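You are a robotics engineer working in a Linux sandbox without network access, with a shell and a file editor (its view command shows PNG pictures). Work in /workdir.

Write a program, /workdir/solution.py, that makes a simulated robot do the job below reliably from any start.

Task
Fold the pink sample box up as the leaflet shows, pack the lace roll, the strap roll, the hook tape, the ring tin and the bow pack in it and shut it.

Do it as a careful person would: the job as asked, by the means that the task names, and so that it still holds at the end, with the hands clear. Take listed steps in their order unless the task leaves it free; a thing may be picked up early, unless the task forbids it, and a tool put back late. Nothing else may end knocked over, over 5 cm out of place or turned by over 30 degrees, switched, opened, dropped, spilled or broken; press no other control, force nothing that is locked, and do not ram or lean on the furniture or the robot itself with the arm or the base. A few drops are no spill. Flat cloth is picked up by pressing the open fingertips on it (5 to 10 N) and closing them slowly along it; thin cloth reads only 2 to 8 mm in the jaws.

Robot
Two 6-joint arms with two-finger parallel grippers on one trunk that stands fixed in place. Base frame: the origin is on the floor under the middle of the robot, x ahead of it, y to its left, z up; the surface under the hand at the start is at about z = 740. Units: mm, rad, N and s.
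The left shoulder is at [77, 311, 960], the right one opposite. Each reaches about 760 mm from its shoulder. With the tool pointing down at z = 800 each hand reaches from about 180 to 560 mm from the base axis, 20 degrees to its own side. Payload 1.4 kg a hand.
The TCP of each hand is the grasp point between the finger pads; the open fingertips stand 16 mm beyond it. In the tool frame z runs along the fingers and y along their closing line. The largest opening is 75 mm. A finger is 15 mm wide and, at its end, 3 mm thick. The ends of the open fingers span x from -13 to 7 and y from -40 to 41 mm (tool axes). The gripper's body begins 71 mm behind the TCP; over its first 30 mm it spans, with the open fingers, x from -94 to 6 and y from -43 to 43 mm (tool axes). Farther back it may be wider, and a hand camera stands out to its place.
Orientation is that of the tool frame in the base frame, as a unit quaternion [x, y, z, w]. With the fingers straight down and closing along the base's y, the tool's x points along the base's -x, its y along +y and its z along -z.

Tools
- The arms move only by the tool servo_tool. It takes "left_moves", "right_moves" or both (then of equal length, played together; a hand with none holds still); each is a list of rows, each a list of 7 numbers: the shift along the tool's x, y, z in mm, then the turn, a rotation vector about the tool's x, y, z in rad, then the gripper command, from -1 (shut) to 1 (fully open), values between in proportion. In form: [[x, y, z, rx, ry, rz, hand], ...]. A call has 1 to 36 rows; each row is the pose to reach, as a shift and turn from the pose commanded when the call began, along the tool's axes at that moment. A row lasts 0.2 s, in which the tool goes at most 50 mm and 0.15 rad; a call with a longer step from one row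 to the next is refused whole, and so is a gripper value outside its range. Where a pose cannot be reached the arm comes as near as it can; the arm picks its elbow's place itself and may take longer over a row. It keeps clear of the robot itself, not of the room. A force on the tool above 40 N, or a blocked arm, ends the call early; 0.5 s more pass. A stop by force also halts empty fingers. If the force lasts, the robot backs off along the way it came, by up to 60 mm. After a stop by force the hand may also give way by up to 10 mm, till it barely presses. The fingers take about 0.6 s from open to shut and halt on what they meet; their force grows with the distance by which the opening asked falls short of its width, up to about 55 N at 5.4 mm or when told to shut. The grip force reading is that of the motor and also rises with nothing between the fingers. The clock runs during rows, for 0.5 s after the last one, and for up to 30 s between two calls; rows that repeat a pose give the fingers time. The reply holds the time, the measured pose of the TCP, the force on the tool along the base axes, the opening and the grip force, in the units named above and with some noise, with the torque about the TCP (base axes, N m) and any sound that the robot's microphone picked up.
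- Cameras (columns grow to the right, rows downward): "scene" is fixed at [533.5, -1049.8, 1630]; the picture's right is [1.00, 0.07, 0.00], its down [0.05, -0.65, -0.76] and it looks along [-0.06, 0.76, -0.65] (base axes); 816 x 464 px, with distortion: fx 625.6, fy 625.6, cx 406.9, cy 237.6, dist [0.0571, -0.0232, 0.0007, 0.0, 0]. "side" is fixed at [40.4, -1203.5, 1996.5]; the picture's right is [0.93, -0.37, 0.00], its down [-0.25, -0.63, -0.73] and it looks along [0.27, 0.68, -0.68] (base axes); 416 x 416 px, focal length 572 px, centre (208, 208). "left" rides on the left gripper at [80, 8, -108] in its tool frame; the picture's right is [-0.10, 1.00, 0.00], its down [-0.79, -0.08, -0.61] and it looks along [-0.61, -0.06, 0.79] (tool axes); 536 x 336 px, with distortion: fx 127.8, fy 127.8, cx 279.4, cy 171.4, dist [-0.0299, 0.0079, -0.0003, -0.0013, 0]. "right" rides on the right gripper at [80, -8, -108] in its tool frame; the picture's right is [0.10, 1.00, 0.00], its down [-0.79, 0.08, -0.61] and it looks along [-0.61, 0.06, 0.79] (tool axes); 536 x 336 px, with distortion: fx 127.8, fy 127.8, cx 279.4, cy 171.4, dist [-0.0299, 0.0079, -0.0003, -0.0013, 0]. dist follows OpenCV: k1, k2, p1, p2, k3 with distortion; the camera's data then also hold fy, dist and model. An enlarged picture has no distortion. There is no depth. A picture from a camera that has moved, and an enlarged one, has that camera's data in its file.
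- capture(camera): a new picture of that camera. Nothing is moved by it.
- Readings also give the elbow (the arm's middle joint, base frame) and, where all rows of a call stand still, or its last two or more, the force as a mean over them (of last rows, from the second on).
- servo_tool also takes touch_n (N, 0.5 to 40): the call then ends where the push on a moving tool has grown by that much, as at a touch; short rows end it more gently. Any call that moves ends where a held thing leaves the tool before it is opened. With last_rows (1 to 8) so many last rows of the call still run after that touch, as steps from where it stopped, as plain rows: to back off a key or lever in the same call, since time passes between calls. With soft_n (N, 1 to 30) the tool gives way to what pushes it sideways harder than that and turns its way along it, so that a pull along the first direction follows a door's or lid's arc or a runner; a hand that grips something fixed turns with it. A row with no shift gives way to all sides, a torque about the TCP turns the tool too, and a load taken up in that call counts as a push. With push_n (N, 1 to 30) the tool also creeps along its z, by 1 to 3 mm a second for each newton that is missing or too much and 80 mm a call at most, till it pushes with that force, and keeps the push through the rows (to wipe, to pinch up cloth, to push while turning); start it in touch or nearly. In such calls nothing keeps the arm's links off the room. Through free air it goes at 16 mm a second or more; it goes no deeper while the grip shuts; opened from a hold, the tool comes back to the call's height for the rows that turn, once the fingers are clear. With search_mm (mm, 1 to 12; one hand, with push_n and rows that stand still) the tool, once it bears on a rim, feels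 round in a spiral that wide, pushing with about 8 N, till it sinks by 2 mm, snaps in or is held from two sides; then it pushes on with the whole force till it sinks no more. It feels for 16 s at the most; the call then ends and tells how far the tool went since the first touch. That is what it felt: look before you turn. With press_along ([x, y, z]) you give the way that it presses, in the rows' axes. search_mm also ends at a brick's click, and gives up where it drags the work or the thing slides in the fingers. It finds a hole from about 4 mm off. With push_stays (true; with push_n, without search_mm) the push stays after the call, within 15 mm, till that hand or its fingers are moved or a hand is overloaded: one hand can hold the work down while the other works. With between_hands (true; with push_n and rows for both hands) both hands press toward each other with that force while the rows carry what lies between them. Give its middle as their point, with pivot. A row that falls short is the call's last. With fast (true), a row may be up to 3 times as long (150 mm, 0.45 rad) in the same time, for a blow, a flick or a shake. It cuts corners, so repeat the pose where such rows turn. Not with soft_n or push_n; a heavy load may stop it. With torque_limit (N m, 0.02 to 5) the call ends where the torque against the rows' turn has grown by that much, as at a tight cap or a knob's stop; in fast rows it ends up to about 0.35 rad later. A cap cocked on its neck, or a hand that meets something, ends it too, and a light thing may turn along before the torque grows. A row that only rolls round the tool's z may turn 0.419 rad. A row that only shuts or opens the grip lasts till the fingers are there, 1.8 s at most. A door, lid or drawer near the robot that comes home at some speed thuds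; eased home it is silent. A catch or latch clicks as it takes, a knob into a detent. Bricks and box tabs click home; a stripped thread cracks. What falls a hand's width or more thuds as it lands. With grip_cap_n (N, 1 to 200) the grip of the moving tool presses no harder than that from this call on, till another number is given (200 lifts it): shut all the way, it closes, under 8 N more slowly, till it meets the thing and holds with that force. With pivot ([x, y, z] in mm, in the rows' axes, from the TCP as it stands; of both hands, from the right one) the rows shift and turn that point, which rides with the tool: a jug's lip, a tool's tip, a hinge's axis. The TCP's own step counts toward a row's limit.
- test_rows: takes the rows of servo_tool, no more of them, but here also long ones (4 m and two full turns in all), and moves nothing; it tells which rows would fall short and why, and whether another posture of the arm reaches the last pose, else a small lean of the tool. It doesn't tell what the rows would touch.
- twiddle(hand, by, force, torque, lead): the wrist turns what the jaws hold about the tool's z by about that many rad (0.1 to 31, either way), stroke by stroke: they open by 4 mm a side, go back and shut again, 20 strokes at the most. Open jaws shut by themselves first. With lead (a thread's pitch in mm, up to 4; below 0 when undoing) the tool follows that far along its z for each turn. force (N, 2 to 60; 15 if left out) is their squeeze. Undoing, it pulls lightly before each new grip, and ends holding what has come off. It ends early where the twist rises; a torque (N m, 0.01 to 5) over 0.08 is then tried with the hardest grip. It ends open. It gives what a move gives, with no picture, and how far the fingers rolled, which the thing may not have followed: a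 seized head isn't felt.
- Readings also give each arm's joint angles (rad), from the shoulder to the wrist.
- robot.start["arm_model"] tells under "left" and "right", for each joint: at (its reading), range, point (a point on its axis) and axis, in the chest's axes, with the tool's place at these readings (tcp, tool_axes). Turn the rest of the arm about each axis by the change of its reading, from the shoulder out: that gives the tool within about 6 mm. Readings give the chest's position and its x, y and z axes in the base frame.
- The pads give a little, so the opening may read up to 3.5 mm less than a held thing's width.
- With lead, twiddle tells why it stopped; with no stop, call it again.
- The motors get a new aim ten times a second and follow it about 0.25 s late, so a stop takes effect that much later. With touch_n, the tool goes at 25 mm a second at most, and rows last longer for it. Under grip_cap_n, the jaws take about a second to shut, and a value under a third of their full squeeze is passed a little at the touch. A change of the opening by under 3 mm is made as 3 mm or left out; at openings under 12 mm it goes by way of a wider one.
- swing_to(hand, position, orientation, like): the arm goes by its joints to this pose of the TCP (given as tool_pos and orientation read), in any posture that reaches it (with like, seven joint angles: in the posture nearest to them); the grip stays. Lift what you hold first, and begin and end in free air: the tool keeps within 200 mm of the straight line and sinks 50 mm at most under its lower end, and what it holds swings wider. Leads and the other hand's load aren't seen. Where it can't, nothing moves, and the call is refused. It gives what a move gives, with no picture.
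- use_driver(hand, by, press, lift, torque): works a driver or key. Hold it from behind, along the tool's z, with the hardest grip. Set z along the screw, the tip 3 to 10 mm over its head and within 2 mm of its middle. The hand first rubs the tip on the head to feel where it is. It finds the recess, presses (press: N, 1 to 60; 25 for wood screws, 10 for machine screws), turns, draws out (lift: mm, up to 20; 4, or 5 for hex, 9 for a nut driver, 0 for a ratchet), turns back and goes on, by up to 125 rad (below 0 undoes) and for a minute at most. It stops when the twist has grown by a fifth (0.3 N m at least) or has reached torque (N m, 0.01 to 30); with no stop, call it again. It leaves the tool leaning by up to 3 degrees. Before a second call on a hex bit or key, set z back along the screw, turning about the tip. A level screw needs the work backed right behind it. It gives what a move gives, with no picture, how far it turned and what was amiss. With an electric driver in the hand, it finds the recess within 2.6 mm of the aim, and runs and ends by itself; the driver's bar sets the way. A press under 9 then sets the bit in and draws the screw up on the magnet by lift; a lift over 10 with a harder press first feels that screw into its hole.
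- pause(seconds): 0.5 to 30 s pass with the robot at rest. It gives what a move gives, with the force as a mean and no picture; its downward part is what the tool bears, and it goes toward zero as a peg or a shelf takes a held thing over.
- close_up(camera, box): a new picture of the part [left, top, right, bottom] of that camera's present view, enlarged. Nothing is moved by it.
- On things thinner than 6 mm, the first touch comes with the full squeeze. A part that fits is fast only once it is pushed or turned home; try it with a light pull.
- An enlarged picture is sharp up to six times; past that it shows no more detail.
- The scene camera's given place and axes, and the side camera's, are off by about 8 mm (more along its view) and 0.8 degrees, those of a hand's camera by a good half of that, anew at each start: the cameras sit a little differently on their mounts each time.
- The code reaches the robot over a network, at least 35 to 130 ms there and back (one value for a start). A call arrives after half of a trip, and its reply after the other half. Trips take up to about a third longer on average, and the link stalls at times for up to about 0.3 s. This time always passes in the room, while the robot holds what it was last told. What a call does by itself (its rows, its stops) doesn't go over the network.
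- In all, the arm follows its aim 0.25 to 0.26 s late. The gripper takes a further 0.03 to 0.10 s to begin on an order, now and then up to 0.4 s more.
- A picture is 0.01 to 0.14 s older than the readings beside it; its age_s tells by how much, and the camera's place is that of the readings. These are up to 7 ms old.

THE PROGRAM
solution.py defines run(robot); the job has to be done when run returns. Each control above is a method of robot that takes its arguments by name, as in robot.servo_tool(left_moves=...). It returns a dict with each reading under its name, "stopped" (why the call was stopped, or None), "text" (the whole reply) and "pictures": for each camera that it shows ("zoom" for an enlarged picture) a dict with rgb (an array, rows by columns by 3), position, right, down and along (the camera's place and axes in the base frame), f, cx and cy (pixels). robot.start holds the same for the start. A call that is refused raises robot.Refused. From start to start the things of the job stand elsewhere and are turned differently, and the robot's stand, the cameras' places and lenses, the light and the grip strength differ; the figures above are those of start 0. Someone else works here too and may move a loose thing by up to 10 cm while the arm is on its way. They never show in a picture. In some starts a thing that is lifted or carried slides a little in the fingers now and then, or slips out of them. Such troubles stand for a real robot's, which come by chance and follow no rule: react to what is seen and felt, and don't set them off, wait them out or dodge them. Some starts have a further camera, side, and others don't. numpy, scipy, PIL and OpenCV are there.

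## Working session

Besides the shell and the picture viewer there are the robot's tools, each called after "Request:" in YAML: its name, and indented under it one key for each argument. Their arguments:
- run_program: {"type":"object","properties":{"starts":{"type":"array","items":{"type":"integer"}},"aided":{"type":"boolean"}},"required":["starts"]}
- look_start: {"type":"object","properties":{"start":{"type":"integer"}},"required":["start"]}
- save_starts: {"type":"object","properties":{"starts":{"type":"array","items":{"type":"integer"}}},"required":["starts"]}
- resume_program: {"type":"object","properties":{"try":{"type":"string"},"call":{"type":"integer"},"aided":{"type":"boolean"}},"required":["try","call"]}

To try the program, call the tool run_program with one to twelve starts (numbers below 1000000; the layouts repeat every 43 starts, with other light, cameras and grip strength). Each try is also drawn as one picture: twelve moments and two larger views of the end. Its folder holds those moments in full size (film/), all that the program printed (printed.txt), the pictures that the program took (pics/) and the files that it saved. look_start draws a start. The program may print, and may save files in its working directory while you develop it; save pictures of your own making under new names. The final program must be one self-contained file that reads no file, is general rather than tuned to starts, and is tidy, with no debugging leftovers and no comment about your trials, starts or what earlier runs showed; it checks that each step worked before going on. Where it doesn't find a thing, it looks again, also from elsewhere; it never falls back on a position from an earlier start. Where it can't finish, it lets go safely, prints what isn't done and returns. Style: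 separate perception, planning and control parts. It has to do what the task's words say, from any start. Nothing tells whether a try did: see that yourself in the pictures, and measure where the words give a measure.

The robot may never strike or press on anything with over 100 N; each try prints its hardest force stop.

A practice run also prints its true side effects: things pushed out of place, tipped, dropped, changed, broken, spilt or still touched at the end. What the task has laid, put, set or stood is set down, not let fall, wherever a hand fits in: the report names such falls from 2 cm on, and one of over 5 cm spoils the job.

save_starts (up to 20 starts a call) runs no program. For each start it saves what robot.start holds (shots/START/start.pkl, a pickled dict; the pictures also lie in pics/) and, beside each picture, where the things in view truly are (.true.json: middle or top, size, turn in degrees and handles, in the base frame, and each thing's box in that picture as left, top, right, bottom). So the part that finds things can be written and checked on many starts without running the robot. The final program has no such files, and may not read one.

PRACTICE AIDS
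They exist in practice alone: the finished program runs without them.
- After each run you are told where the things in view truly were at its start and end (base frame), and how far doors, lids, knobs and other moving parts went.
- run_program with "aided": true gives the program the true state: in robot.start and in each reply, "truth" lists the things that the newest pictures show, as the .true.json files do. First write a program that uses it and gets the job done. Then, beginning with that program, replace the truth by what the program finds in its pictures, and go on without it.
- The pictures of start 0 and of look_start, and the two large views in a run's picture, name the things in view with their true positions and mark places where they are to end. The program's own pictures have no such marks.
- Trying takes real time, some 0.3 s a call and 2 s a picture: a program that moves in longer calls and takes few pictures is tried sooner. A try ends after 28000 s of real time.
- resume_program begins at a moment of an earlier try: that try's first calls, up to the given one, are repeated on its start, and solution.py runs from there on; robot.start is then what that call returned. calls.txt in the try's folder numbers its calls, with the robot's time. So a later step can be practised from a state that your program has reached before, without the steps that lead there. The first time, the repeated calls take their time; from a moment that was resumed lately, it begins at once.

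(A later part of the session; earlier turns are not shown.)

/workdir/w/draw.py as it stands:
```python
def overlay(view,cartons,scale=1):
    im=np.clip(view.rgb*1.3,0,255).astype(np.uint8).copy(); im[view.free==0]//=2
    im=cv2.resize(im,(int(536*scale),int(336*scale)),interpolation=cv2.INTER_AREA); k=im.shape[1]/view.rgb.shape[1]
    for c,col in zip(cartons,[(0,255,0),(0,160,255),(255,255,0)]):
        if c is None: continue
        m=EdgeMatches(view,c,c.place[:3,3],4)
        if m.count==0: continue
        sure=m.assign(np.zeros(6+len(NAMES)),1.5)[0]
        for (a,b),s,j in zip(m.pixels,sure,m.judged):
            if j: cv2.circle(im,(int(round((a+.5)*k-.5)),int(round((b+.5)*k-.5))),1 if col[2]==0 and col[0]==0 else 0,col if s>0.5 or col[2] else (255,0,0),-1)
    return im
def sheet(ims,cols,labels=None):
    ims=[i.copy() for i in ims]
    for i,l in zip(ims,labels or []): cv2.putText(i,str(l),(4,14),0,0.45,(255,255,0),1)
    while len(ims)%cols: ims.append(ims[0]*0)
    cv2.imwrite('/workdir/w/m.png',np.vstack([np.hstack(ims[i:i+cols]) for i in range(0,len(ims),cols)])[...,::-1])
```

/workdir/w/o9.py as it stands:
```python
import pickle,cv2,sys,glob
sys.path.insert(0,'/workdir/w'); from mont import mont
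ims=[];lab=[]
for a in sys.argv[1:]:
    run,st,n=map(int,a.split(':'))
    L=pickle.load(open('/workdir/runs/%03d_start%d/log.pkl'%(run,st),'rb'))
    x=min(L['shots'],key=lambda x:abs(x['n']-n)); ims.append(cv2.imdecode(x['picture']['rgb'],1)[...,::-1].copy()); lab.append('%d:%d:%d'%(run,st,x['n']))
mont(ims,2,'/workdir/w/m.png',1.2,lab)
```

View /workdir/runs/096_start19/film.png

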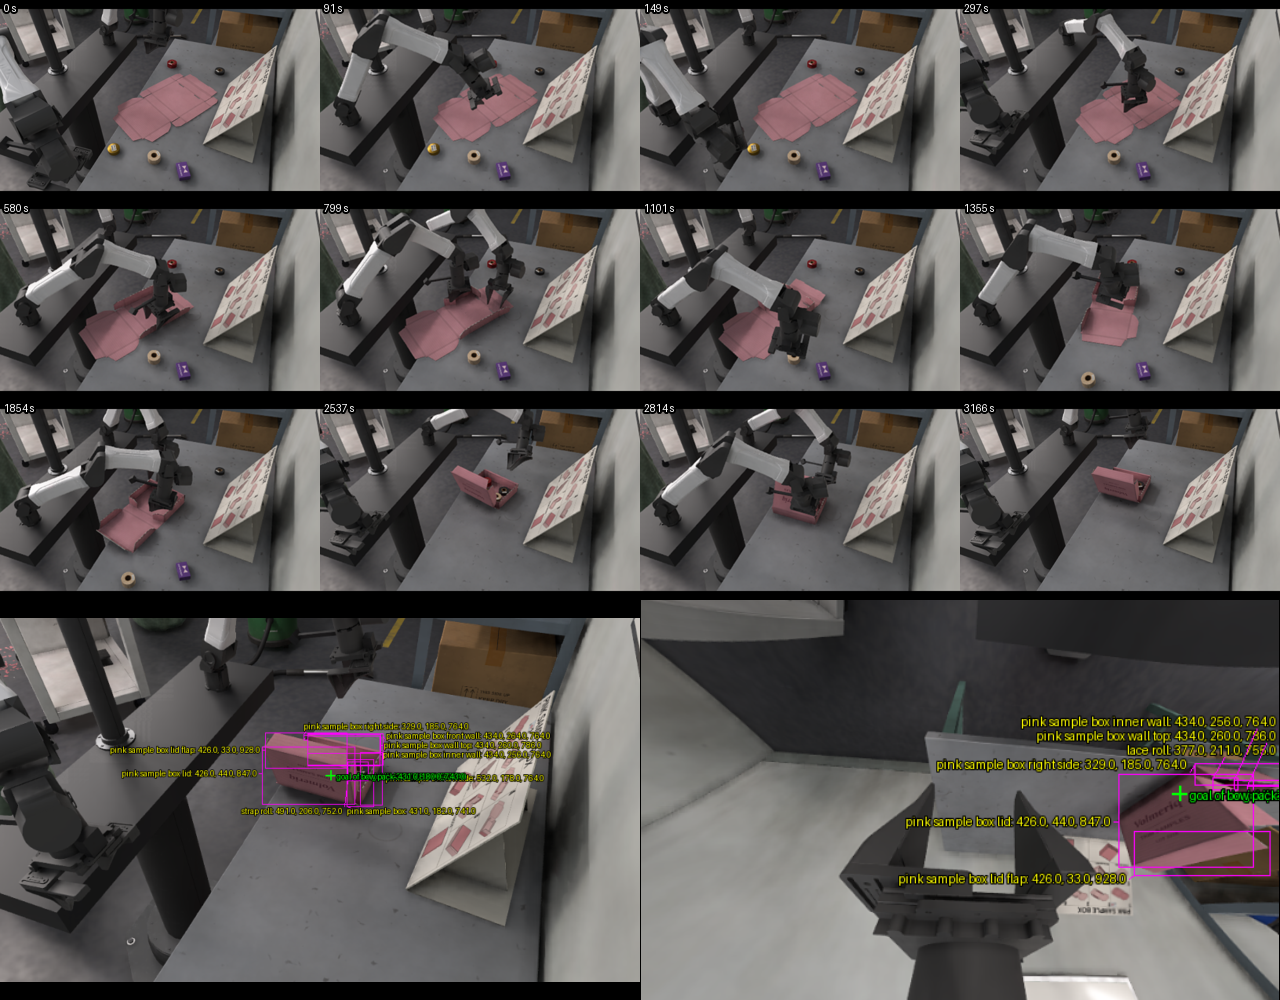

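```bash
cd /workdir; grep -E "^(13[4-9][0-9]|14[0-9][0-9]|15[0-9][0-9]|16[0-9][0-9]|17[0-9][0-9])/.* see l" runs/096_start19/log.txt | grep "bw=\(8\|9\)" | cut -c1-200; python3 w/o9.py 96:19:1348 96:19:1508 96:19:1574 96:19:1640; python3 - <<'E'
from PIL import Image
a=Image.open('/workdir/runs/096_start19/film/10_2814s.png'); print(a.size)
w,h=a.size
a.crop((int(w*.35),int(h*.2),int(w*.75),int(h*.75))).resize((1000,780),Image.LANCZOS).save('/workdir/w/m2.png')
E
```

```text
1348/2434s  see l  0.93/207/0.06 (447 132 163) bw=89 lid=100 | err [-2.6 -2.6  0.1] -0.8 wt:-5 iw:+9 bw:-2 lid:+58 lf:-72 rbe:-5 lbe:-7 2.0s
1429/2579s  see l  0.87/138/0.08 (453 190 164) bw=90 lid=91 | err [-7.3 -2.6  0.8] -0.5 wt:-6 iw:+8 lid:+49 lf:-38 rbe:-2 lbe:-3 6.3s
1506/2725s  see l  0.95/242/0.02 (448 15 -178) bw=90 lid=90 rlw=84 | err [-3.5 -5.  -0.3] -0.6 wt:-6 iw:+8 lid:+47 lf:-59 rbe:-11 lbe:-13 llw:-2 1.9s
1571/2842s  see l  0.93/214/0.03 (440 62 -178) bw=90 lid=90 rlw=85 ls=91 | err [-2.3 -5.4 -0.4] -0.8 wt:-5 iw:+9 lid:+47 lf:-55 lbe:-3 llw:-2 2.4s
1637/2959s  see l  0.92/212/0.04 (427 113 -179) bw=89 lid=92 rlw=85 | err [-3.1 -4.4  0.3] -0.0 wt:-7 iw:+7 lid:+48 lf:-55 ls:+2 lbe:-3 2.4s
1701/3071s  see l  0.92/190/0.04 (421 153 -178) bw=91 lid=94 | err [-1.4 -4.6 -0.3] -0.8 wt:-6 iw:+8 lid:+51 lf:-54 rbe:-6 lbe:-8 2.4s
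(640, 400)
```

View /workdir/w/m.png

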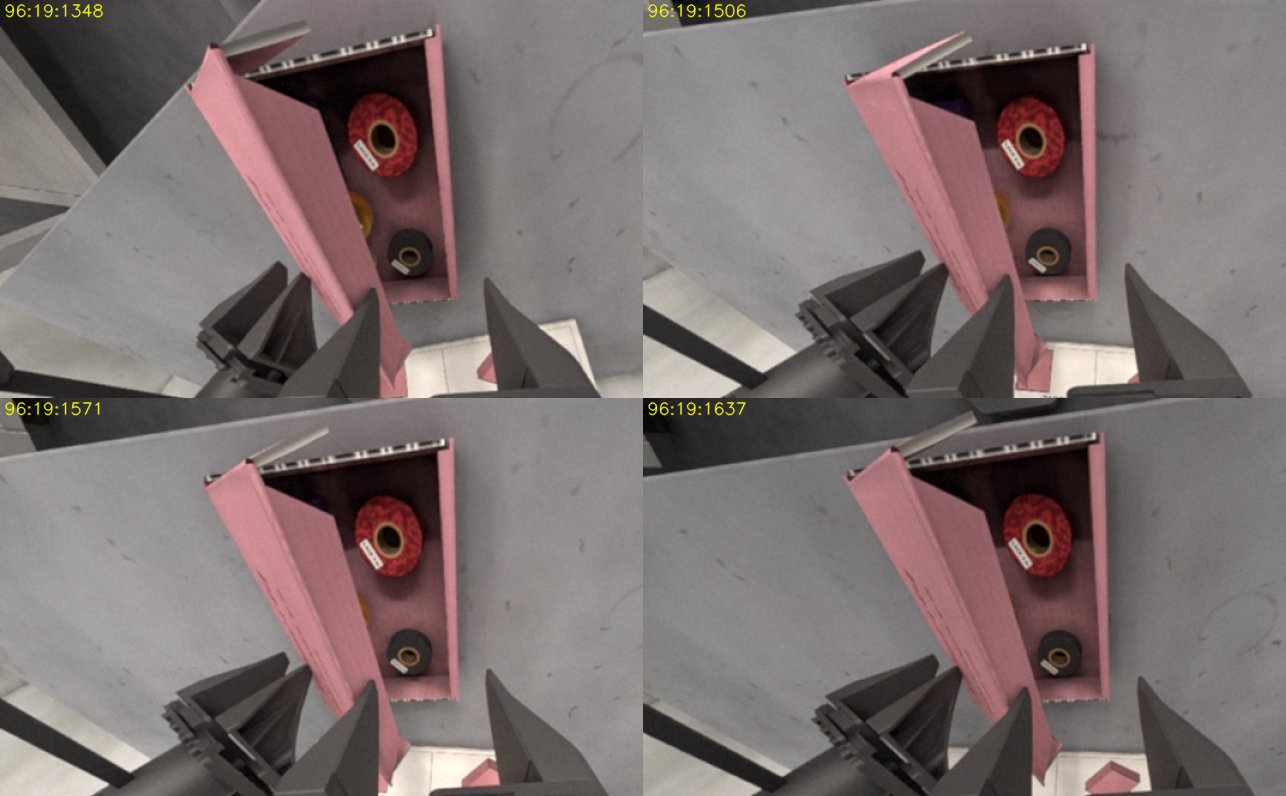

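View /workdir/w/m2.png

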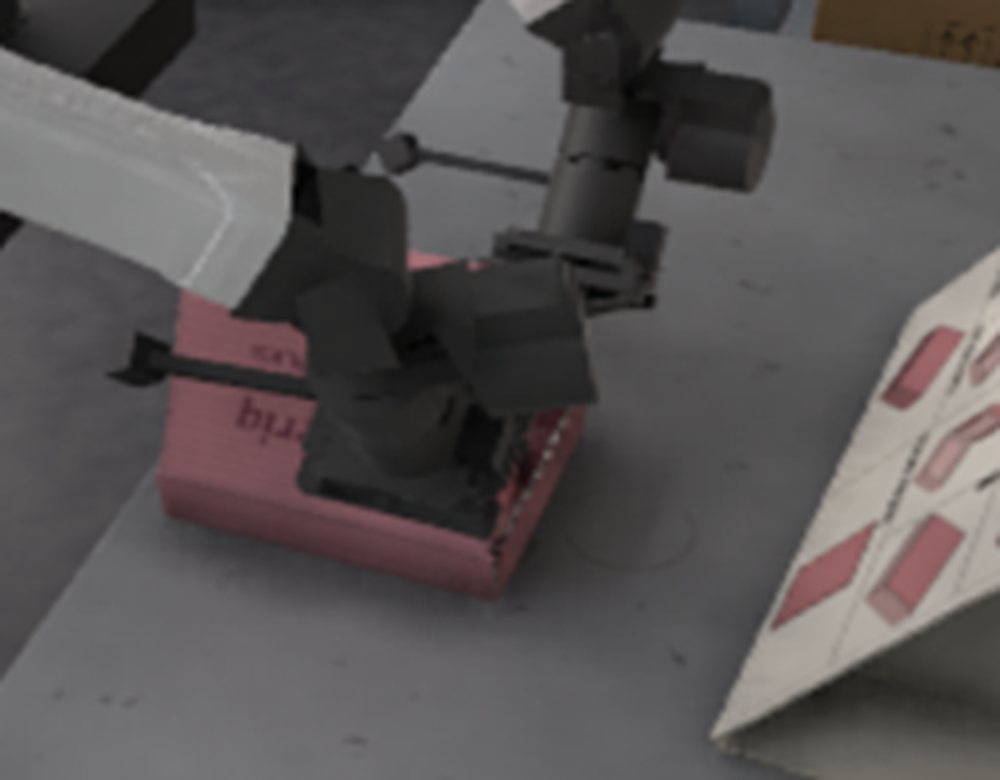

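```bash
cd /workdir; cat w/hist.py; cat w/rp.py | head -60; cat w/practice.py | head -150
```

```text
"""hist.py run start names...: true folds over the shots (only fresh ones), printed on change"""
import sys,glob,pickle
run,st=int(sys.argv[1]),int(sys.argv[2]); d=glob.glob('/workdir/runs/%03d_start%d'%(run,st))[0]
L=pickle.load(open(d+'/log.pkl','rb'))
def short(k): return ''.join(w[0] for w in k.split()) if ' ' in k else k
old={}; out=[]; doing=None
for x in L['shots']:
    s=''
    for k,t in x['truth'].items():
        if 'now' in t and short(k) in sys.argv[3:] and k in x['fresh'] and abs(t['now']-old.get(k,0))>1.5:
            old[k]=t['now']; s+=' %s=%.0f'%(short(k),t['now'])
    if s:
        out.append(('[%s] '%x['doing'] if x['doing']!=doing else '')+'%d:%s'%(x['n'],s)); doing=x['doing']
print('; '.join(out))
"""Replay helpers: exec this; then R=Replay(run,start); R.view(i)"""
import sys,glob,pickle,cv2,numpy as np,copy
sys.path.insert(0,'/workdir/w'); import mock
ns=mock.load(open('/workdir/w/draw.py').read()); globals().update({k:v for k,v in ns.items() if not k.startswith('__') and k!='run'})
class Replay:
    def __init__(s,run,start=None):
        s.dir=glob.glob('/workdir/runs/%03d_start%s'%(run,'*' if start is None else start))[0]; s.start=int(s.dir.split('start')[-1])
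        s.log=pickle.load(open(s.dir+'/log.pkl','rb')); s.shots=s.log['shots']
        s.job=Job(mock.Mock(s.start if s.start<20 else 0)); LOG['job']=s.job; s.eyes=s.job.eyes
        if 'kin' in s.log:
            for a,k in zip(s.job.arms,s.log['kin']): vars(a.kin).update(k)
    def index(s,n): return [x['n'] for x in s.shots].index(n)
    def view(s,i,calib=None):
        x=s.shots[i]; LOG['job']=s.job; restore(s.job,x['state']); LOG['truth']=x['truth']; LOG['fresh']=x['fresh']; LOG['n']=x['n']
        if calib is not None:
            LOG['gauge']=calib.get('gauge',np.eye(4)); vars(s.job.room).update(calib['room'])
            for a,d in zip(s.job.arms,calib['arms']):
                for k in 'mount offsets flex eye cast'.split(): setattr(a,k,d[k])
        p=dict(x['picture']); p['rgb']=cv2.imdecode(p['rgb'],1); arm=s.job.arms[x['side']=='right']
        s.job.rig.call=lambda *a,**k: dict(pictures=dict(zoom=p))
        return s.eyes.shoot(arm)

# ---- practice scaffolding (logging only) ----
import pickle, time, base64, zlib, traceback
np.set_printoptions(precision=1, suppress=True, linewidth=200)
def short(k): return ''.join(w[0] for w in k.split()) if ' ' in k else k
ARMKEYS = 'adrift mount offsets flex eye cast bias commanded wanted passed play load opening goal reading q width'.split()
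def state_of(job):
    e = job.eyes; r = job.room
    return copy.deepcopy(dict(arms=[{**{k: getattr(a, k) for k in ARMKEYS if hasattr(a, k)}, 'aim_': vars(a.aim)} for a in job.arms],
        cams=[{k: v for k, v in vars(e.cameras[a]).items() if k != 'arm'} for a in job.arms],
        carton=e.carton and (e.carton.place, e.carton.folds), spreads=e.spreads, outcomes=e.outcomes, clicks=job.rig.clicks,
        room={k: v for k, v in vars(r).items() if k not in ('things', 'rivals')}, things=[(t.place, t.packed) for t in r.things], n=LOG['n'], time=LOG['time'], gauge=LOG['gauge']))
def restore(job, s):
    e = job.eyes; s = copy.deepcopy(s)
    for a, d, c in zip(job.arms, s['arms'], s['cams']):
        aim = d.pop('aim_'); vars(a).update(d); a.aim = Aim(None); vars(a.aim).update(aim); vars(e.cameras[a]).update(c, arm=a)
    e.carton = s['carton'] and Carton(*s['carton']); e.spreads, e.outcomes, job.rig.clicks = s['spreads'], s['outcomes'], s['clicks']
    vars(job.room).update(s['room']); LOG['gauge'] = s.get('gauge', np.eye(4))
    for t, (p, k) in zip(job.room.things, s['things']): t.place, t.packed, t.seen = p, k, p is not None
LOG = dict(moves=[], n=0, truth={}, fresh=[], shots=[], states={}, job=None, time=0, old={}, gauge=np.eye(4))
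def say(*a):
    if LOG.get('offline') or a[0] in ('FINISHED', 'FAILED'): print('%d/%ds' % (LOG['n'], LOG['time']), *a, flush=True)
    if not LOG.get('offline'): print('%d/%ds' % (LOG['n'], LOG['time']), *a, file=open('log.txt', 'a'), flush=True)
def flush():
    if LOG.get('offline'): return
    pickle.dump(dict(shots=LOG['shots'], states=LOG['states'], kin=[vars(a.kin) for a in LOG['job'].arms]), open('log.pkl', 'wb'))
def true_carton():
    T = LOG['truth']; b = T.get('pink sample box')
    return b and Carton(LOG['gauge'] @ level(*b['centre'][:2], 740, b['yaw'] * DEG), {k: t['now'] for k, t in T.items() if 'now' in t})
def wrap(cls, name):
    def deco(f):
        old = getattr(cls, name); setattr(cls, name, lambda *a, **k: f(old, *a, **k))
    return deco
@wrap(Rig, 'call')
def _(old, self, name, **k):
    r = old(self, name, **k); LOG['n'] += 1; LOG['time'] = r.get('time_s', LOG['time'])
    if name == 'close_up':
        LOG['reply'] = r; LOG['fresh'] = [t['name'].replace('pink sample box ', '') for t in r.get('truth', [])]
        for t in r.get('truth', []): LOG['truth'][t['name'].replace('pink sample box ', '')] = t
    else:
        extra = [l for l in r['text'].split('\n') if not l.startswith(('left_', 'right_', 'time_s', 'chest', 'stops so', 'left joints', 'right joints'))]
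        if extra: say('NOTE', extra)
    return r
@wrap(Eyes, 'shoot')
def _(old, self, arm, points=None, box=None):
    v = old(self, arm, points, box)
    if not LOG.get('offline'):
        p = dict(LOG['reply']['pictures']['zoom']); p['rgb'] = cv2.imencode('.png', p['rgb'])[1]
        LOG['shots'].append(dict(n=LOG['n'], side=arm.side, picture=p, state=state_of(LOG['job']), truth=dict(LOG['truth']), fresh=LOG['fresh'], doing=LOG['job'].doing))
        v.shot = LOG['shots'][-1]
    return v
def errors(c):
    t = true_carton()
    if not t: return ''
    bad = ' '.join('%s:%+.0f' % (short(k), c.folds[k] - t.folds[k]) for k in NAMES if k in LOG['fresh'] and abs(c.folds[k] - t.folds[k]) > 1.6)
    return 'err %s %.1f %s' % (c.place[:3, 3] - t.place[:3, 3], wrapped(yaw_of(c.place) - yaw_of(t.place)) / DEG, bad)
@wrap(Eyes, 'track')
def _(old, self, view, drift):
    t0 = time.process_time(); ok = old(self, view, drift); f = self.fit; c = f.carton
    if hasattr(view, 'shot'): view.shot['drift'] = drift
    ch = ' '.join('%s=%.0f' % (short(k), v) for k, v in c.folds.items() if abs(v - LOG['old'].get(k, 0)) > 2.5)
    if ok: LOG['old'] = {k: v if abs(v - LOG['old'].get(k, 0)) > 2.5 else LOG['old'].get(k, 0) for k, v in c.folds.items()}
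    say(' see', view.arm.side[0], '' if ok else 'BAD', '%.2f/%d/%.2f' % (f.share, f.support.sum(), f.stray), '(%d %d %d)' % (*c.place[:2, 3], yaw_of(c.place) / DEG), ch, '|', errors(c), '%.1fs' % (time.process_time() - t0))
    return ok
@wrap(Eyes, 'sight_blank')
def _(old, self, view):
    ok = old(self, view)
    if hasattr(view, 'shot'): view.shot['blank'] = True
    if ok and true_carton(): LOG['gauge'] = self.carton.place @ inverse(true_carton().place) @ LOG['gauge']
    say(' blank', view.arm.side[0], ok, ('miss %.1f' % self.calibration.miss[-1], len(self.calibration.sightings), len(self.calibration.places), str(self.carton.place[:3, 3])) if ok else '')
    return ok
def thing_error(t):
    T = LOG['truth'].get(t.name)
    if t.place is None or not T: return '%s -' % t.name
    return '%s %s%s%s' % (t.name.split()[0], t.place[:2, 3] - apply(LOG['gauge'], T['centre'])[:2], '' if t.is_round else ' %.0f' % ((yaw_of(t.place) / DEG - T['yaw'] + 90) % 180 - 90), ' TILT %s' % T['tilt'] if T['tilt'] else '')
@wrap(Eyes, 'find_things')
def _(old, self, views, reach=None):
    things = [t for t in self.room.things if not t.seen]; m = old(self, views, reach); say(' things', '; '.join(thing_error(t) + ' %.2f' % t.score for t in things)); return m
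@wrap(Eyes, 'find_room')
def _(old, self, views):
    ok = old(self, views); r = self.room; say(' room', ok, r.near_edge, np.array(r.ends), r.leaflet_foot, np.array(r.leaflet_span), [a.cast.round(2).tolist() for a in self.rig.arms]); return ok
@wrap(Eyes, 'spot')
def _(old, self, view, thing, reach=None):
    s, p = old(self, view, thing, reach)
    if reach and reach < 50:
        t = copy.copy(thing); t.place = p; say(' spot %.2f' % s, thing_error(t), 'moved', p[:2, 3] - thing.place[:2, 3])
        if hasattr(view, 'shot'): view.shot['spot'] = thing.name, reach
    return s, p
def describe(m):
    d = dict(vars(m)); d = {**(vars(d['grip']) if 'grip' in d else {}), **d}
    return '%s(%s %s)' % (type(m).__name__, m.arm.side[0], ' '.join('%s=%s' % (k, d[k]) for k in ('name', 'side', 'lean', 'along', 'spot', 'turn', 'tilt', 'first', 'follow') if k in d))
for _name in 'raise_panel crease bend_back draw drag fold_ear lock_front crease_lid stand_lid shut_lid transfer'.split():
    @wrap(Skills, _name)
    def _(old, self, *a, _name=_name):
        say('>>', _name, ' '.join(describe(m) if hasattr(m, 'arm') else str(m) for m in a), 'cost %.1f' % LOG.get('cost', -1),
            *((a[0].place[:2, 3].round(), '->', a[1].place[:2, 3].round(), apply(inverse(self.carton.place), a[1].place[:3, 3])[:2].round()) if _name == 'transfer' else ()))
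        try: return old(self, *a)
        except Trouble as t:
            say('TROUBLE', str(t)[:100]); [say('      ', m[2]) for m in LOG['moves'][-3:]]; raise
        finally: flush()
@wrap(Planner, 'meet')
def _(old, self, *a):
    r = old(self, *a); LOG['cost'] = r[0]; return r
@wrap(Planner, 'grasps')
def _(old, self, *a):
    r = old(self, *a); LOG['cost'] = r[0]; return r
@wrap(Planner, 'best_place')
def _(old, self, carton, *a):
    t0 = time.process_time(); cost = LOG.get('cost', -1); p, things = old(self, carton, *a)
    say('best_place from cost %.1f:' % cost, None if p is None else 'stay' if p is carton.place else (p[:2, 3], round(yaw_of(p) / DEG)), [t.name for t in things or []], '%.0fs' % (time.process_time() - t0)); return p, things
@wrap(Planner, 'route')
def _(old, self, arm, *a):
    way, cost = old(self, arm, *a)
    if cost > 2.5: say('route', arm.side, 'cost %.1f' % cost)
    return way, cost
@wrap(Skills, 'stroke')
def _(old, self, grip, dip, squeeze, peak):
    n = LOG['n']; r = old(self, grip, dip, squeeze, peak)
    say('  stroke dip %d sq %.0f peak %.0f' % (dip, squeeze, peak), r, ' '.join(w for k, w, _ in LOG['moves'] if k > n and not w.startswith('7') ), 'true %.0f' % grip.rest(true_carton()) if true_carton() else '')
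    return r
@wrap(Rig, 'move')
def _(old, self, paths, **k):
    try: return old(self, paths, **k)
    finally:
        for a in paths:
            P = inverse(LOG['job'].skills.carton.place)
            LOG['moves'] = LOG['moves'][-15:] + [(LOG['n'], '%.1f/%.0f' % (a.width, a.squeeze), '%d %s tip %s aim %s F %s ask %.0f w %.1f/%.0f' % (
                LOG['n'], a.side[0], apply(P @ a.true(), a.aim.tip).round(), apply(P @ a.aim.tool, a.aim.tip).round(), (P[:3, :3] @ a.force).round(), a.opening, a.width, a.squeeze))]
def mark(job):
    LOG['states'][LOG['n']] = state_of(job); say('== state:', job.doing)
@wrap(Job, 'arrange')
def _(old, self, *a):
    mark(self); return old(self, *a)
@wrap(Job, 'pack')
def _(old, self, thing, *a):
    if not thing.packed: self.doing = thing.name + str(a); mark(self)
    return old(self, thing, *a)
class Stop(Exception): pass
RESUME = []
def main(job): job.run()
def run(robot):
    if RESUME:
        s = min((pickle.loads(zlib.decompress(base64.b64decode(r))) for r in RESUME), key=lambda s: sum(length(a['reading'][:3, 3] - robot.start[k + '_tool_pos']) for a, k in zip(s['arms'], SIDES)) + 5 * abs(s.get('time', 0) - robot.start['time_s']) * ('time' in s)); LOG['n'] = s['n']
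        Camera.__init__, keep = lambda *a: None, Camera.__init__
        robot.start.setdefault('pictures', {}).update({k: robot.start['pictures'].get(k) for k in SIDES})
        job = Job(robot); Camera.__init__ = keep; restore(job, s); job.survey = lambda: None
        for a in job.arms: a.read(robot.start)
    else:
        job = Job(robot)
    LOG['job'] = job
```

```bash
cd /workdir; for s in 19 16 15 17 18 8; do echo "== $s"; python3 w/hist.py 96 $s rlw llw | cut -c1-900; done; sed -n 130,250p n/f_skills.py
```

```text
== 19
[bending up the right lid wing] 725: rlw=20; 737: rlw=32; 748: rlw=66; [creasing the right lid wing] 772: rlw=88; [bending up the left lid wing] 804: llw=4; 815: llw=22; 827: llw=32; 839: llw=61; [creasing the left lid wing] 863: llw=90; [bending up the lid flap] 877: llw=72; [creasing the left lid wing] 942: llw=93; [shutting the lid] 1461: rlw=77
== 16
[bending up the right lid wing] 655: rlw=6; 671: rlw=17; 700: rlw=28; 712: rlw=38; 723: rlw=67; [creasing the right lid wing] 747: rlw=87; [bending up the left lid wing] 777: llw=24; 789: llw=38; 801: llw=71; [creasing the left lid wing] 823: llw=91; [bending up the lid flap] 838: llw=73; [lifting the lid] 895: llw=75; [shutting the lid] 1098: rlw=83; 1163: rlw=80; 1300: rlw=76
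== 15
[bending up the left lid wing] 599: llw=5; 608: llw=7; 619: llw=5; 639: llw=27; 649: llw=60; [creasing the left lid wing] 670: llw=91; [bending up the right lid wing] 710: rlw=8; 721: rlw=17; 730: rlw=26; 741: rlw=40; 753: rlw=68; [creasing the right lid wing] 776: rlw=90
== 17
[bending up the left lid wing] 854: llw=14; 878: llw=23; 916: llw=36; 925: llw=65; [creasing the left lid wing] 949: llw=91; [bending up the right lid wing] 979: rlw=21; 991: rlw=32; 1000: rlw=64; [creasing the right lid wing] 1024: rlw=88; [shutting the lid] 1382: llw=89
== 18
[bending up the left lid wing] 603: llw=6; 623: llw=27; 635: llw=40; 644: llw=64; [creasing the left lid wing] 665: llw=89; [bending up the right lid wing] 705: rlw=18; 713: rlw=27; 725: rlw=61; [creasing the right lid wing] 748: rlw=90
== 8
[bending up the right lid wing] 699: rlw=8; 709: rlw=18; 721: rlw=31; 742: rlw=64; [creasing the right lid wing] 766: rlw=89; [bending up the left lid wing] 797: llw=9; 808: llw=24; 819: llw=34; 829: llw=67; [creasing the left lid wing] 852: llw=90
        return outcome

    def raise_panel(self, grip, enough, peak):
        """Bend a panel up from the table, stroke by stroke, until it stays at this angle."""
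        arm, misses, dip = grip.arm, 0, 3
        self.park(self.rig.other(arm))
        start = self.approach(arm, lambda carton: grip.stand(carton, 0, grip.inset(grip.rest(carton)), 30, 75, ask=75), 3)
        while grip.rest(self.carton) < enough and misses < 3 and displacement(start.place, self.carton.place) < 30:
            before = grip.rest(self.carton)
            outcome = self.stroke(grip, dip if before < 8 else 2, self.squeeze, peak)
            gain = grip.rest(self.carton) - before
            if outcome == "skidded":
                dip, self.squeeze = 7 - dip, max(11, self.squeeze - 1.5)
            elif gain < 10 and before < 30:
                self.squeeze = min(19, self.squeeze + 1.5)
                if gain < 4 and before < 8:
                    grip.strain()
            elif outcome == "reached" and peak_for(grip.rest(self.carton)) > peak - 35:
                peak += np.clip((enough + 3 - grip.rest(self.carton)) / 0.66, 0, 12)
            misses += gain < 4
        self.rise(arm)
        self.inspect(arm, [grip.name])

    def overfold(self, grip, peak):
        """Press a standing panel over to this angle."""
        rig, arm, tilt = self.rig, grip.arm, grip.TILT
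        self.park(rig.other(arm))
        carton = self.approach(arm, lambda carton: grip.stand(carton, 10, grip.inset(grip.rest(carton)), 45, 75, ask=75), 3)
        inset = grip.inset(grip.rest(carton))

        def stand(tilt, width, press=grip.press, ask=None, height=0):
            return grip.stand(carton, tilt, inset, height, width, press, width if ask is None else ask)

        flush, tilts = grip.opening(inset, 90 + tilt), np.linspace(10, tilt, 7)
        rig.move({arm: [stand(10, 75, 0, height=6)]}, step=15, hold=1)
        rig.settle(arm)
        rig.move({arm: [stand(10, 75, 0), stand(10, 75)]}, step=10, hold=1)
        self.eyes.expect([{grip.name: 86}, {grip.name: 72}, {}], 8)
        with contextlib.suppress(Slip):
            rig.move({arm: list(map(stand, tilts, np.linspace(70, flush, 7)))}, step=8, turn=0.06, grip_cap_n=30)
            widths = np.linspace(flush, grip.opening(inset, peak), 4)[1:]
            rig.move({arm: [stand(tilt, width, ask=width - 2) for width in np.repeat(widths, 2)]}, step=8, hold=16)
        rig.move({arm: list(map(stand, tilts[::-1], np.linspace(32, 75, 7)))}, step=8, turn=0.08)
        self.lift_off(grip, stand, 10)
        self.rise(arm)

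    def crease(self, grip, wanted):
        """Press a standing panel over, each time farther, until it springs back to this angle."""
        peak, start = peak_for(wanted) + grip.lag, self.carton
        for _ in range(3):
            self.overfold(grip, min(peak, grip.utmost))
            done = any(grip.rest(self.inspect(grip.arm, [grip.name], again)) > wanted - 2 for again in (False, True))
            if done or peak >= grip.utmost or displacement(start.place, self.carton.place) > 18:
                break
            peak += np.clip((wanted - grip.rest(self.carton)) / 0.66, 3, 8)

    def clasp(self, arm, aim, squeeze):
        """Go down over a standing panel and take it between the fingers."""
        self.rig.move({arm: [aim]}, step=15, hold=1)
        self.rig.grip(arm, 0, hold=3, grip_cap_n=squeeze)
        if not 1 < arm.width < 16:
            raise Trouble("the fingers have missed the card")

    def bend_back(self, clasp):
        """Take some of the set out of a fold."""
        rig, arm, name = self.rig, clasp.arm, clasp.grip.name
        self.park(rig.other(arm))
        carton = self.approach(arm, lambda carton: clasp.aim(carton, 45, 30))
        rest, far = carton.folds[name], clasp.ends[-1].folds[name]
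        self.clasp(arm, clasp.aim(carton), 20)
        self.eyes.expect([{name: rest - less} for less in (10, 0, 22)], 8)
        rig.move({arm: [clasp.aim(carton.folded({name: angle})) for angle in np.linspace(rest, far, 6)]}, step=10, hold=3)
        rig.move({arm: [clasp.aim(carton.folded({name: far + 25}))]}, step=10)
        rig.grip(arm, 25, hold=2)
        rig.shift(arm, -40 * arm.aim.tool[:3, 2], step=20)
        self.rise(arm)
        self.inspect(arm, [name])

    # -- moving the box --

    def draw(self, clasp):
        """Draw the box along by a standing wall."""
        rig, arm = self.rig, clasp.arm
        self.park(rig.other(arm))
        carton = self.approach(arm, lambda carton: clasp.aim(carton, 45, 32))
        self.clasp(arm, clasp.aim(carton), 20)
        sweep = self.planner.sweep(carton, clasp.ends[-1].place)
        rig.move({arm: [clasp.aim(state) for state in sweep]}, step=12, turn=0.06, hold=2)
        self.eyes.believe(sweep[-1])
        rig.grip(arm, 28, hold=2)
        self.rise(arm)
        self.look(arm, 9)

    def drag(self, hold):
        """Drag the flat blank along under the fingertips."""
        arm, carton = hold.arm, self.hold_down(hold)
        aim = hold.aim(carton.placed(hold.places[-1]), 0, True)
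        aim.force = aim.force + 0.35 * hold.press * unit(hold.places[-1][:3, 3] - carton.place[:3, 3] + 1e-6)
        self.rig.move({arm: [aim]}, step=10, hold=2)
        self.rig.move({arm: [Aim(arm.true(), force=-Z * hold.press)]}, step=15, hold=1)
        self.eyes.believe(carton.placed(shifted(carton.place, (arm.true() - hold.aim(carton).tool)[:3, 3] * [1, 1, 0])))
        self.rise(arm)
        self.look(arm, 12)

    # -- folding with two hands --

    def fold_ear(self, roll, hold):
        rig, arm, side = self.rig, roll.arm, PANELS[roll.name].parent
        self.hold_down(hold)
        carton = self.approach(arm, lambda carton: roll.entry(carton, 45))
        rig.move({arm: [roll.entry(carton)]}, step=15)
        self.clasp(arm, roll.aim(carton, roll.first), 20)
        self.eyes.expect([{roll.name: angle, side: carton.folds[side]} for angle in (85, 65, 45)] + [{}], [8, 3])
        rig.move({arm: [roll.aim(carton, angle) for angle in np.linspace(roll.first, roll.last, 8)]}, step=10, hold=15)
        rig.move({arm: [roll.aim(carton, angle) for angle in (135, 115, 100, 90)]}, step=12)
        rig.grip(arm, 20, hold=2)
        self.rise(arm)
        self.rise(hold.arm)
        self.inspect(arm, [roll.name])

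    def stand_front(self, roll, hold):
```

```bash
cd /workdir; sed -n 1,229p n/e_moves.py
```

```text
# ---------------------------------------------------------------------------
# Planning: the moves, each in many variants. A move has an arm, a dislike,
# and stages by which it is judged.
# ---------------------------------------------------------------------------

def crease_of(carton, name, along=0.0):
    """A point of a panel's crease, and the way out from it while the panel lies flat."""
    panel = PANELS[name]
    T = carton.frame(panel.parent)
    return apply(T, panel.crease + panel.axis * (panel.edge @ panel.axis + along)), T[:3, :3] @ panel.out


def peak_for(rest):
    """How far a crease has to be bent so that it springs back to this angle."""
    return rest / 0.66 + 14


class Straddle:
    """One hand across a crease: one finger stands on the parent panel, the other lifts the edge."""

    TILT = 32
    LEANS = -12, -6, 0, 6, 12

    def __init__(self, arm, name, side, lean, along, press=22):
        self.arm, self.name, self.side, self.lean, self.along = arm, name, side, lean, along
        self.effort = 1.3 if name == "lid flap" else 1.08 if "wing" in name else 1      # short, wide panels are stiffer
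        self.press = press * self.effort
        self.panels = (name, "inner wall") if name == "wall top" else (name,)
        self.depth = sum(PANELS[panel].depth for panel in self.panels)
        self.dislike = abs(lean) / 60 + (lean / 24) ** 2 + abs(along) / 300 + (22 - press) / 8

    def strain(self):
        """Press and squeeze harder from now on."""
        gain = min(1.12, 1.3 / self.effort)
        self.effort, self.press = gain * self.effort, gain * self.press

    def rest(self, carton):
        return sum(carton.folds[panel] for panel in self.panels)

    def axes(self, out, tilt):
        return frame(out * sind(tilt) - Z * cosd(tilt), y=(out * cosd(tilt) + Z * sind(tilt)) * self.side) \
            @ rot(self.lean * DEG * Y)

    def stand(self, carton, tilt, inset, height, width, press=0, ask=None):
        """The inner fingertip `inset` inside the crease and `height` over the card."""
        crease, out = crease_of(carton, self.name, self.along)
        axes = self.axes(out, tilt)
        tip = np.array([5 * np.clip(-10 * axes[2, 0], -1, 1), -self.side * width / 2, 16])
        return aim_tip(axes, crease - out * inset + Z * (CARD / 2 + height), ask, -Z * press, tip)

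    def clasp(self, carton, angle, radius, ask=None):
        """The fingers flat on both faces of the panel, their tips `radius` from the crease."""
        crease, out = crease_of(carton, self.name, self.along)
        return aim_tip(self.axes(out, angle - 90), crease + radius * (out * cosd(angle) + Z * sind(angle)), ask)

    def inset(self, rest):
        return min(68 - self.depth * cosd(rest), 0.7 * self.depth)

    def span(self, rest, tilt):
        """The opening at which the edge stays where it met the outer finger."""
        inset = self.inset(rest)
        rise = min(0.85, (max(0, self.depth * sind(rest) - 2) + inset * sind(tilt)) / self.depth)
        return self.depth * np.sqrt(1 - rise ** 2) + inset * cosd(tilt)

    def opening(self, inset, angle):
        """The opening at which the fully tilted hand has the panel at this angle."""
        beyond = (angle - 90 - self.TILT) * DEG
        if beyond < 0:
            return inset * cosd(self.TILT) - self.depth * np.sin(beyond) + CARD / 2
        return inset * (cosd(self.TILT) - sind(self.TILT) * np.tan(beyond)) + CARD / 2 / np.cos(beyond)

    def stances(self, carton, inset, steps):
        touch = self.panels + (PANELS[self.name].parent,)
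        return [Stage(self.stand(carton, tilt, inset, 0, width, self.press), carton, touch, width) for tilt, width in steps]

    def stages(self, carton):
        return self.stances(carton, self.inset(self.rest(carton)), ((-5, 75), (self.TILT, 45), (self.TILT, 25)))

    @classmethod
    def need(cls, arms, carton, name):
        """At the wall top, the broad back of the standing finger has to pass between the ears."""
        middle, reach = (-20, 6) if name == "wall top" else (0, 25 if "wing" in name else 56)
        return Need(carton, [cls(arm, name, side, lean, side * middle + along * reach, press) for arm in arms for side in (1, -1)
                             for lean in cls.LEANS for along in (-1, -0.5, 0, 0.5, 1) for press in (22, 19.5)])


class Overfold(Straddle):
    """The same grip from farther inside: the outer fingertip passes over the crease and presses the panel down."""

    LEANS = -24, -16, -8, 0, 8, 16, 24

    @property
    def lag(self):
        """By how many degrees the panel stays behind the jaws, because the arm gives way."""
        return 12 if "wing" in self.name else 20

    @property
    def utmost(self):
        """Beyond this the fingertip slips past the panel's edge."""
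        return 163 if "wing" in self.name else 172

    def inset(self, rest):
        return min(69 - self.depth * cosd(rest), 48 if "wing" in self.name else 52)

    def stages(self, carton):
        return self.stances(carton, self.inset(self.rest(carton)), ((10, 75), (self.TILT, 28)))


class Clasp:
    """A standing panel between the fingers: to draw the box to a place by it, or to bend it back."""

    def __init__(self, grip, ends):
        self.arm, self.grip, self.ends = grip.arm, grip, ends
        self.dislike = abs(grip.lean) / 60 + abs(grip.along) / 150

    def aim(self, carton, height=0, ask=None):
        return shifted_aim(self.grip.clasp(carton, carton.folds[self.grip.name], 17, ask), Z * height)

    def stages(self, carton):
        return [Stage(self.aim(state), state, (self.grip.name,), 30) for state in self.ends]

    @classmethod
    def need(cls, arms, names, states):
        return Need(states[0], [cls(Straddle(arm, name, side, lean, along), states) for arm in arms for name in names
                                for side in (1, -1) for lean in range(-30, 31, 10) for along in (-30, 0, 30)])


class Hold:
    """Fingertips pressed on a panel that lies on the table: both if the hand stands level, else shut."""

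    def __init__(self, arm, spot, turn, lean, press, tilt=0, places=()):
        self.arm, self.spot, self.turn, self.lean, self.tilt, self.press = arm, spot, turn, lean, tilt, press
        self.width, self.places = 0 if tilt else 60, places
        self.dislike = np.hypot(lean, tilt) / 60 + 0.2 * bool(tilt)

    def aim(self, carton, height=0, pressing=False):
        axes = carton.place[:3, :3] @ frame(-Z, x=heading(self.turn * DEG)) @ rot([self.tilt * DEG, self.lean * DEG, 0])
        tip = np.array([5 * np.clip(-10 * axes[2, 0], -1, 1), -3 * np.sign(axes[2, 1]) * bool(self.tilt), 16])
        return aim_tip(axes, apply(carton.place, [*self.spot, CARD + height]), self.width, -Z * self.press * pressing, tip)

    def stages(self, carton):
        flat = [name for name in ("base", "front wall", "wall top", "inner wall", "back wall", "lid") if abs(carton.folds[name]) < 10]
        return [Stage(self.aim(state, 0, True), state, flat, margin=self.press / 2)
                for state in [carton] + [carton.placed(place) for place in self.places]]

    @classmethod
    def options(cls, arms, spots, press, tilts=(0,), places=()):
        return [cls(arm, spot, turn, lean, press, tilt, places) for arm in arms for spot in spots for turn in range(0, 360, 30)
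                for lean in (-24, -12, 0, 12, 24) for tilt in tilts]


def roles(arms, carton, direction):
    """The arm on the side to which this direction of the box points, and the other one."""
    return arms[::-1] if (carton.place[:3, :3] @ direction)[1] < 0 else arms


class Roll:
    """An ear taken from above between the fingers and turned about its crease."""

    def __init__(self, arm, name, side, lean, first):
        self.arm, self.name, self.side, self.lean, self.first = arm, name, side, lean, first
        self.last = 154 if "back" in name else 143
        self.dislike = abs(lean) / 50 + (first / 40 if first < 30 else 0)

    def aim(self, carton, angle):
        return self.around(carton.folded({self.name: angle, PANELS[self.name].parent: 88 if angle > 30 else 94}))

    def around(self, carton):
        panel, T = PANELS[self.name], carton.frame(self.name)
        up = X * np.sign(panel.edge[0])
        axes = frame(-up, x=panel.out * self.side) @ rot(self.lean * DEG * Y)
        return aim_tip(T[:3, :3] @ axes, apply(T, panel.crease + up * 125 + panel.out * (34 + 6 * self.side)))

    def entry(self, carton, height=0):
        """The hand turned as for the first angle, but with its open jaws round the ear as that stands."""
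        return aim_tip(self.aim(carton, self.first).tool[:3, :3], apply(self.around(carton).tool, TIP) + Z * height, 44)

    def stages(self, carton):
        touch = (self.name, PANELS[self.name].parent)
        return [Stage(self.entry(carton), carton, touch)] + \
            [Stage(self.aim(carton, a), carton.folded({self.name: a}), touch, 20) for a in (self.first, self.last, 70)]

    @classmethod
    def need(cls, arms, carton, name):
        rest = carton.folds[name]
        rolls = [cls(arm, name, side, lean, first) for arm in arms for side in (1, -1) for lean in range(-24, 25, 8)
                 for first in ((0, 10, 20) if rest < 15 else (rest,))]
        spots = [(x, y) for x in (-40, 40) for y in (-150, -110, -40, 40, 160, 240)]
        return Need(carton, rolls, Hold.options(arms, spots, 12))


class RollOver:
    """The leading fingertip lifts the front strip by its edge, stands the wall up and rolls the rest in."""

    # inset from the crease, height, tilt, opening, push inward, push down; the wall's fold and the strip's
    LIFT = [(-88, 4, -25, 0, 4, 0, 0, 27), (-81, 17, -25, 0, 4.6, 0, 0, 42), (-72, 30, -25, 0, 4.3, -0.5, 6, 53),
            (-60, 43, -25, 0, 4, -1, 14, 59), (-46, 53, -25, 0, 4, -1, 26, 61), (-31, 61, -25, 0, 4, 0, 37, 63),
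            (-14, 66, -25, 0, 3.8, 1.3, 50, 65), (6, 67, -18, 0, 3.2, 2.6, 66, 66), (28, 63, -6, 0, 1.8, 4.2, 87, 68)]
    # A curled strip stays between the open jaws while the outer finger lifts the wall.
    CARRY = [(inset, height, -25, 75, 5.5 * sind(wall), -5.5 * cosd(wall), wall, 100)
             for inset, height, wall in ((27, 35, 14), (32, 46, 30), (42, 59, 50), (54, 66, 70), (65, 68, 88))]
    # The jaws open over the strip, and the outer finger comes down behind the wall.
    CATCH = [(31, 62, -6, 50, 1.2, 4.2, 88, 70), (33, 55, -25, 50, 0.8, 5.5, 86, 80), (34, 52, -24, 44, 0.6, 6, 86, 84)]
    # After a carry the jaws narrow instead, and the inner finger comes down on the strip.
    NARROW = [(37, 61, -25, 44, 5.5, 0, 88, 100), (35, 52, -24, 44, 5, 6, 88, 100), (34, 52, -24, 44, 2.5, 7, 88, 100)]
    ROLL = [(36, 44, -18, 42, 0.5, 8), (34, 33, -10, 39, 0.5, 10), (29, 23, -3, 34, 0, 10), (23, 14, 0, 27, 0, 7), (20, 9, 0, 23, 0, 3)]
    PANELS = "front wall", "wall top", "inner wall", "left front ear", "right front ear"
    FALLEN = [(0, 40, 0), (14, 58, 0), (32, 58, 0), (50, 58, 0), (13, 55, 58), (52, 55, 60), (14, 108, 9)]       # how they may spring back

    def __init__(self, arm, side, lean, along):
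        self.arm, self.grip = arm, Straddle(arm, "front wall", side, lean, along)
        self.dislike = self.grip.dislike + abs(along) / 100

    def aim(self, carton, step, ask=None):
        inset, height, tilt, width, inward, down = step[:6]
        aim = self.grip.stand(carton, tilt, inset, height - CARD, width, ask=width if ask is None else ask)
        aim.force, aim.tip = inward * carton.place[:3, 1] - down * Z, aim.tip * [1, -1 if width > 70 else 1, 1]
        return aim

    def from_rest(self, carton):
        """The lift's steps from where the strip's edge rests now; a strip that is folded more takes a lower arc."""
        wall, strip = carton.folds["front wall"], carton.folds["wall top"] + carton.folds["inner wall"]
        if strip > 85:
            steps = [step for step in self.CARRY if step[6] > min(wall, 80) - 10]
            return [(steps[0][0] - gap, steps[0][1], -25, 75, 0, 0, wall, strip) for gap in (26, 12)] + steps
        _, y, z = apply(inverse(carton.place) @ carton.frame("inner wall"), PANELS["inner wall"].edge)
        inset, height, scale = y - PANELS["front wall"].crease[1], max(3, z - 17), 1 - max(0, strip - 60) / 160
```

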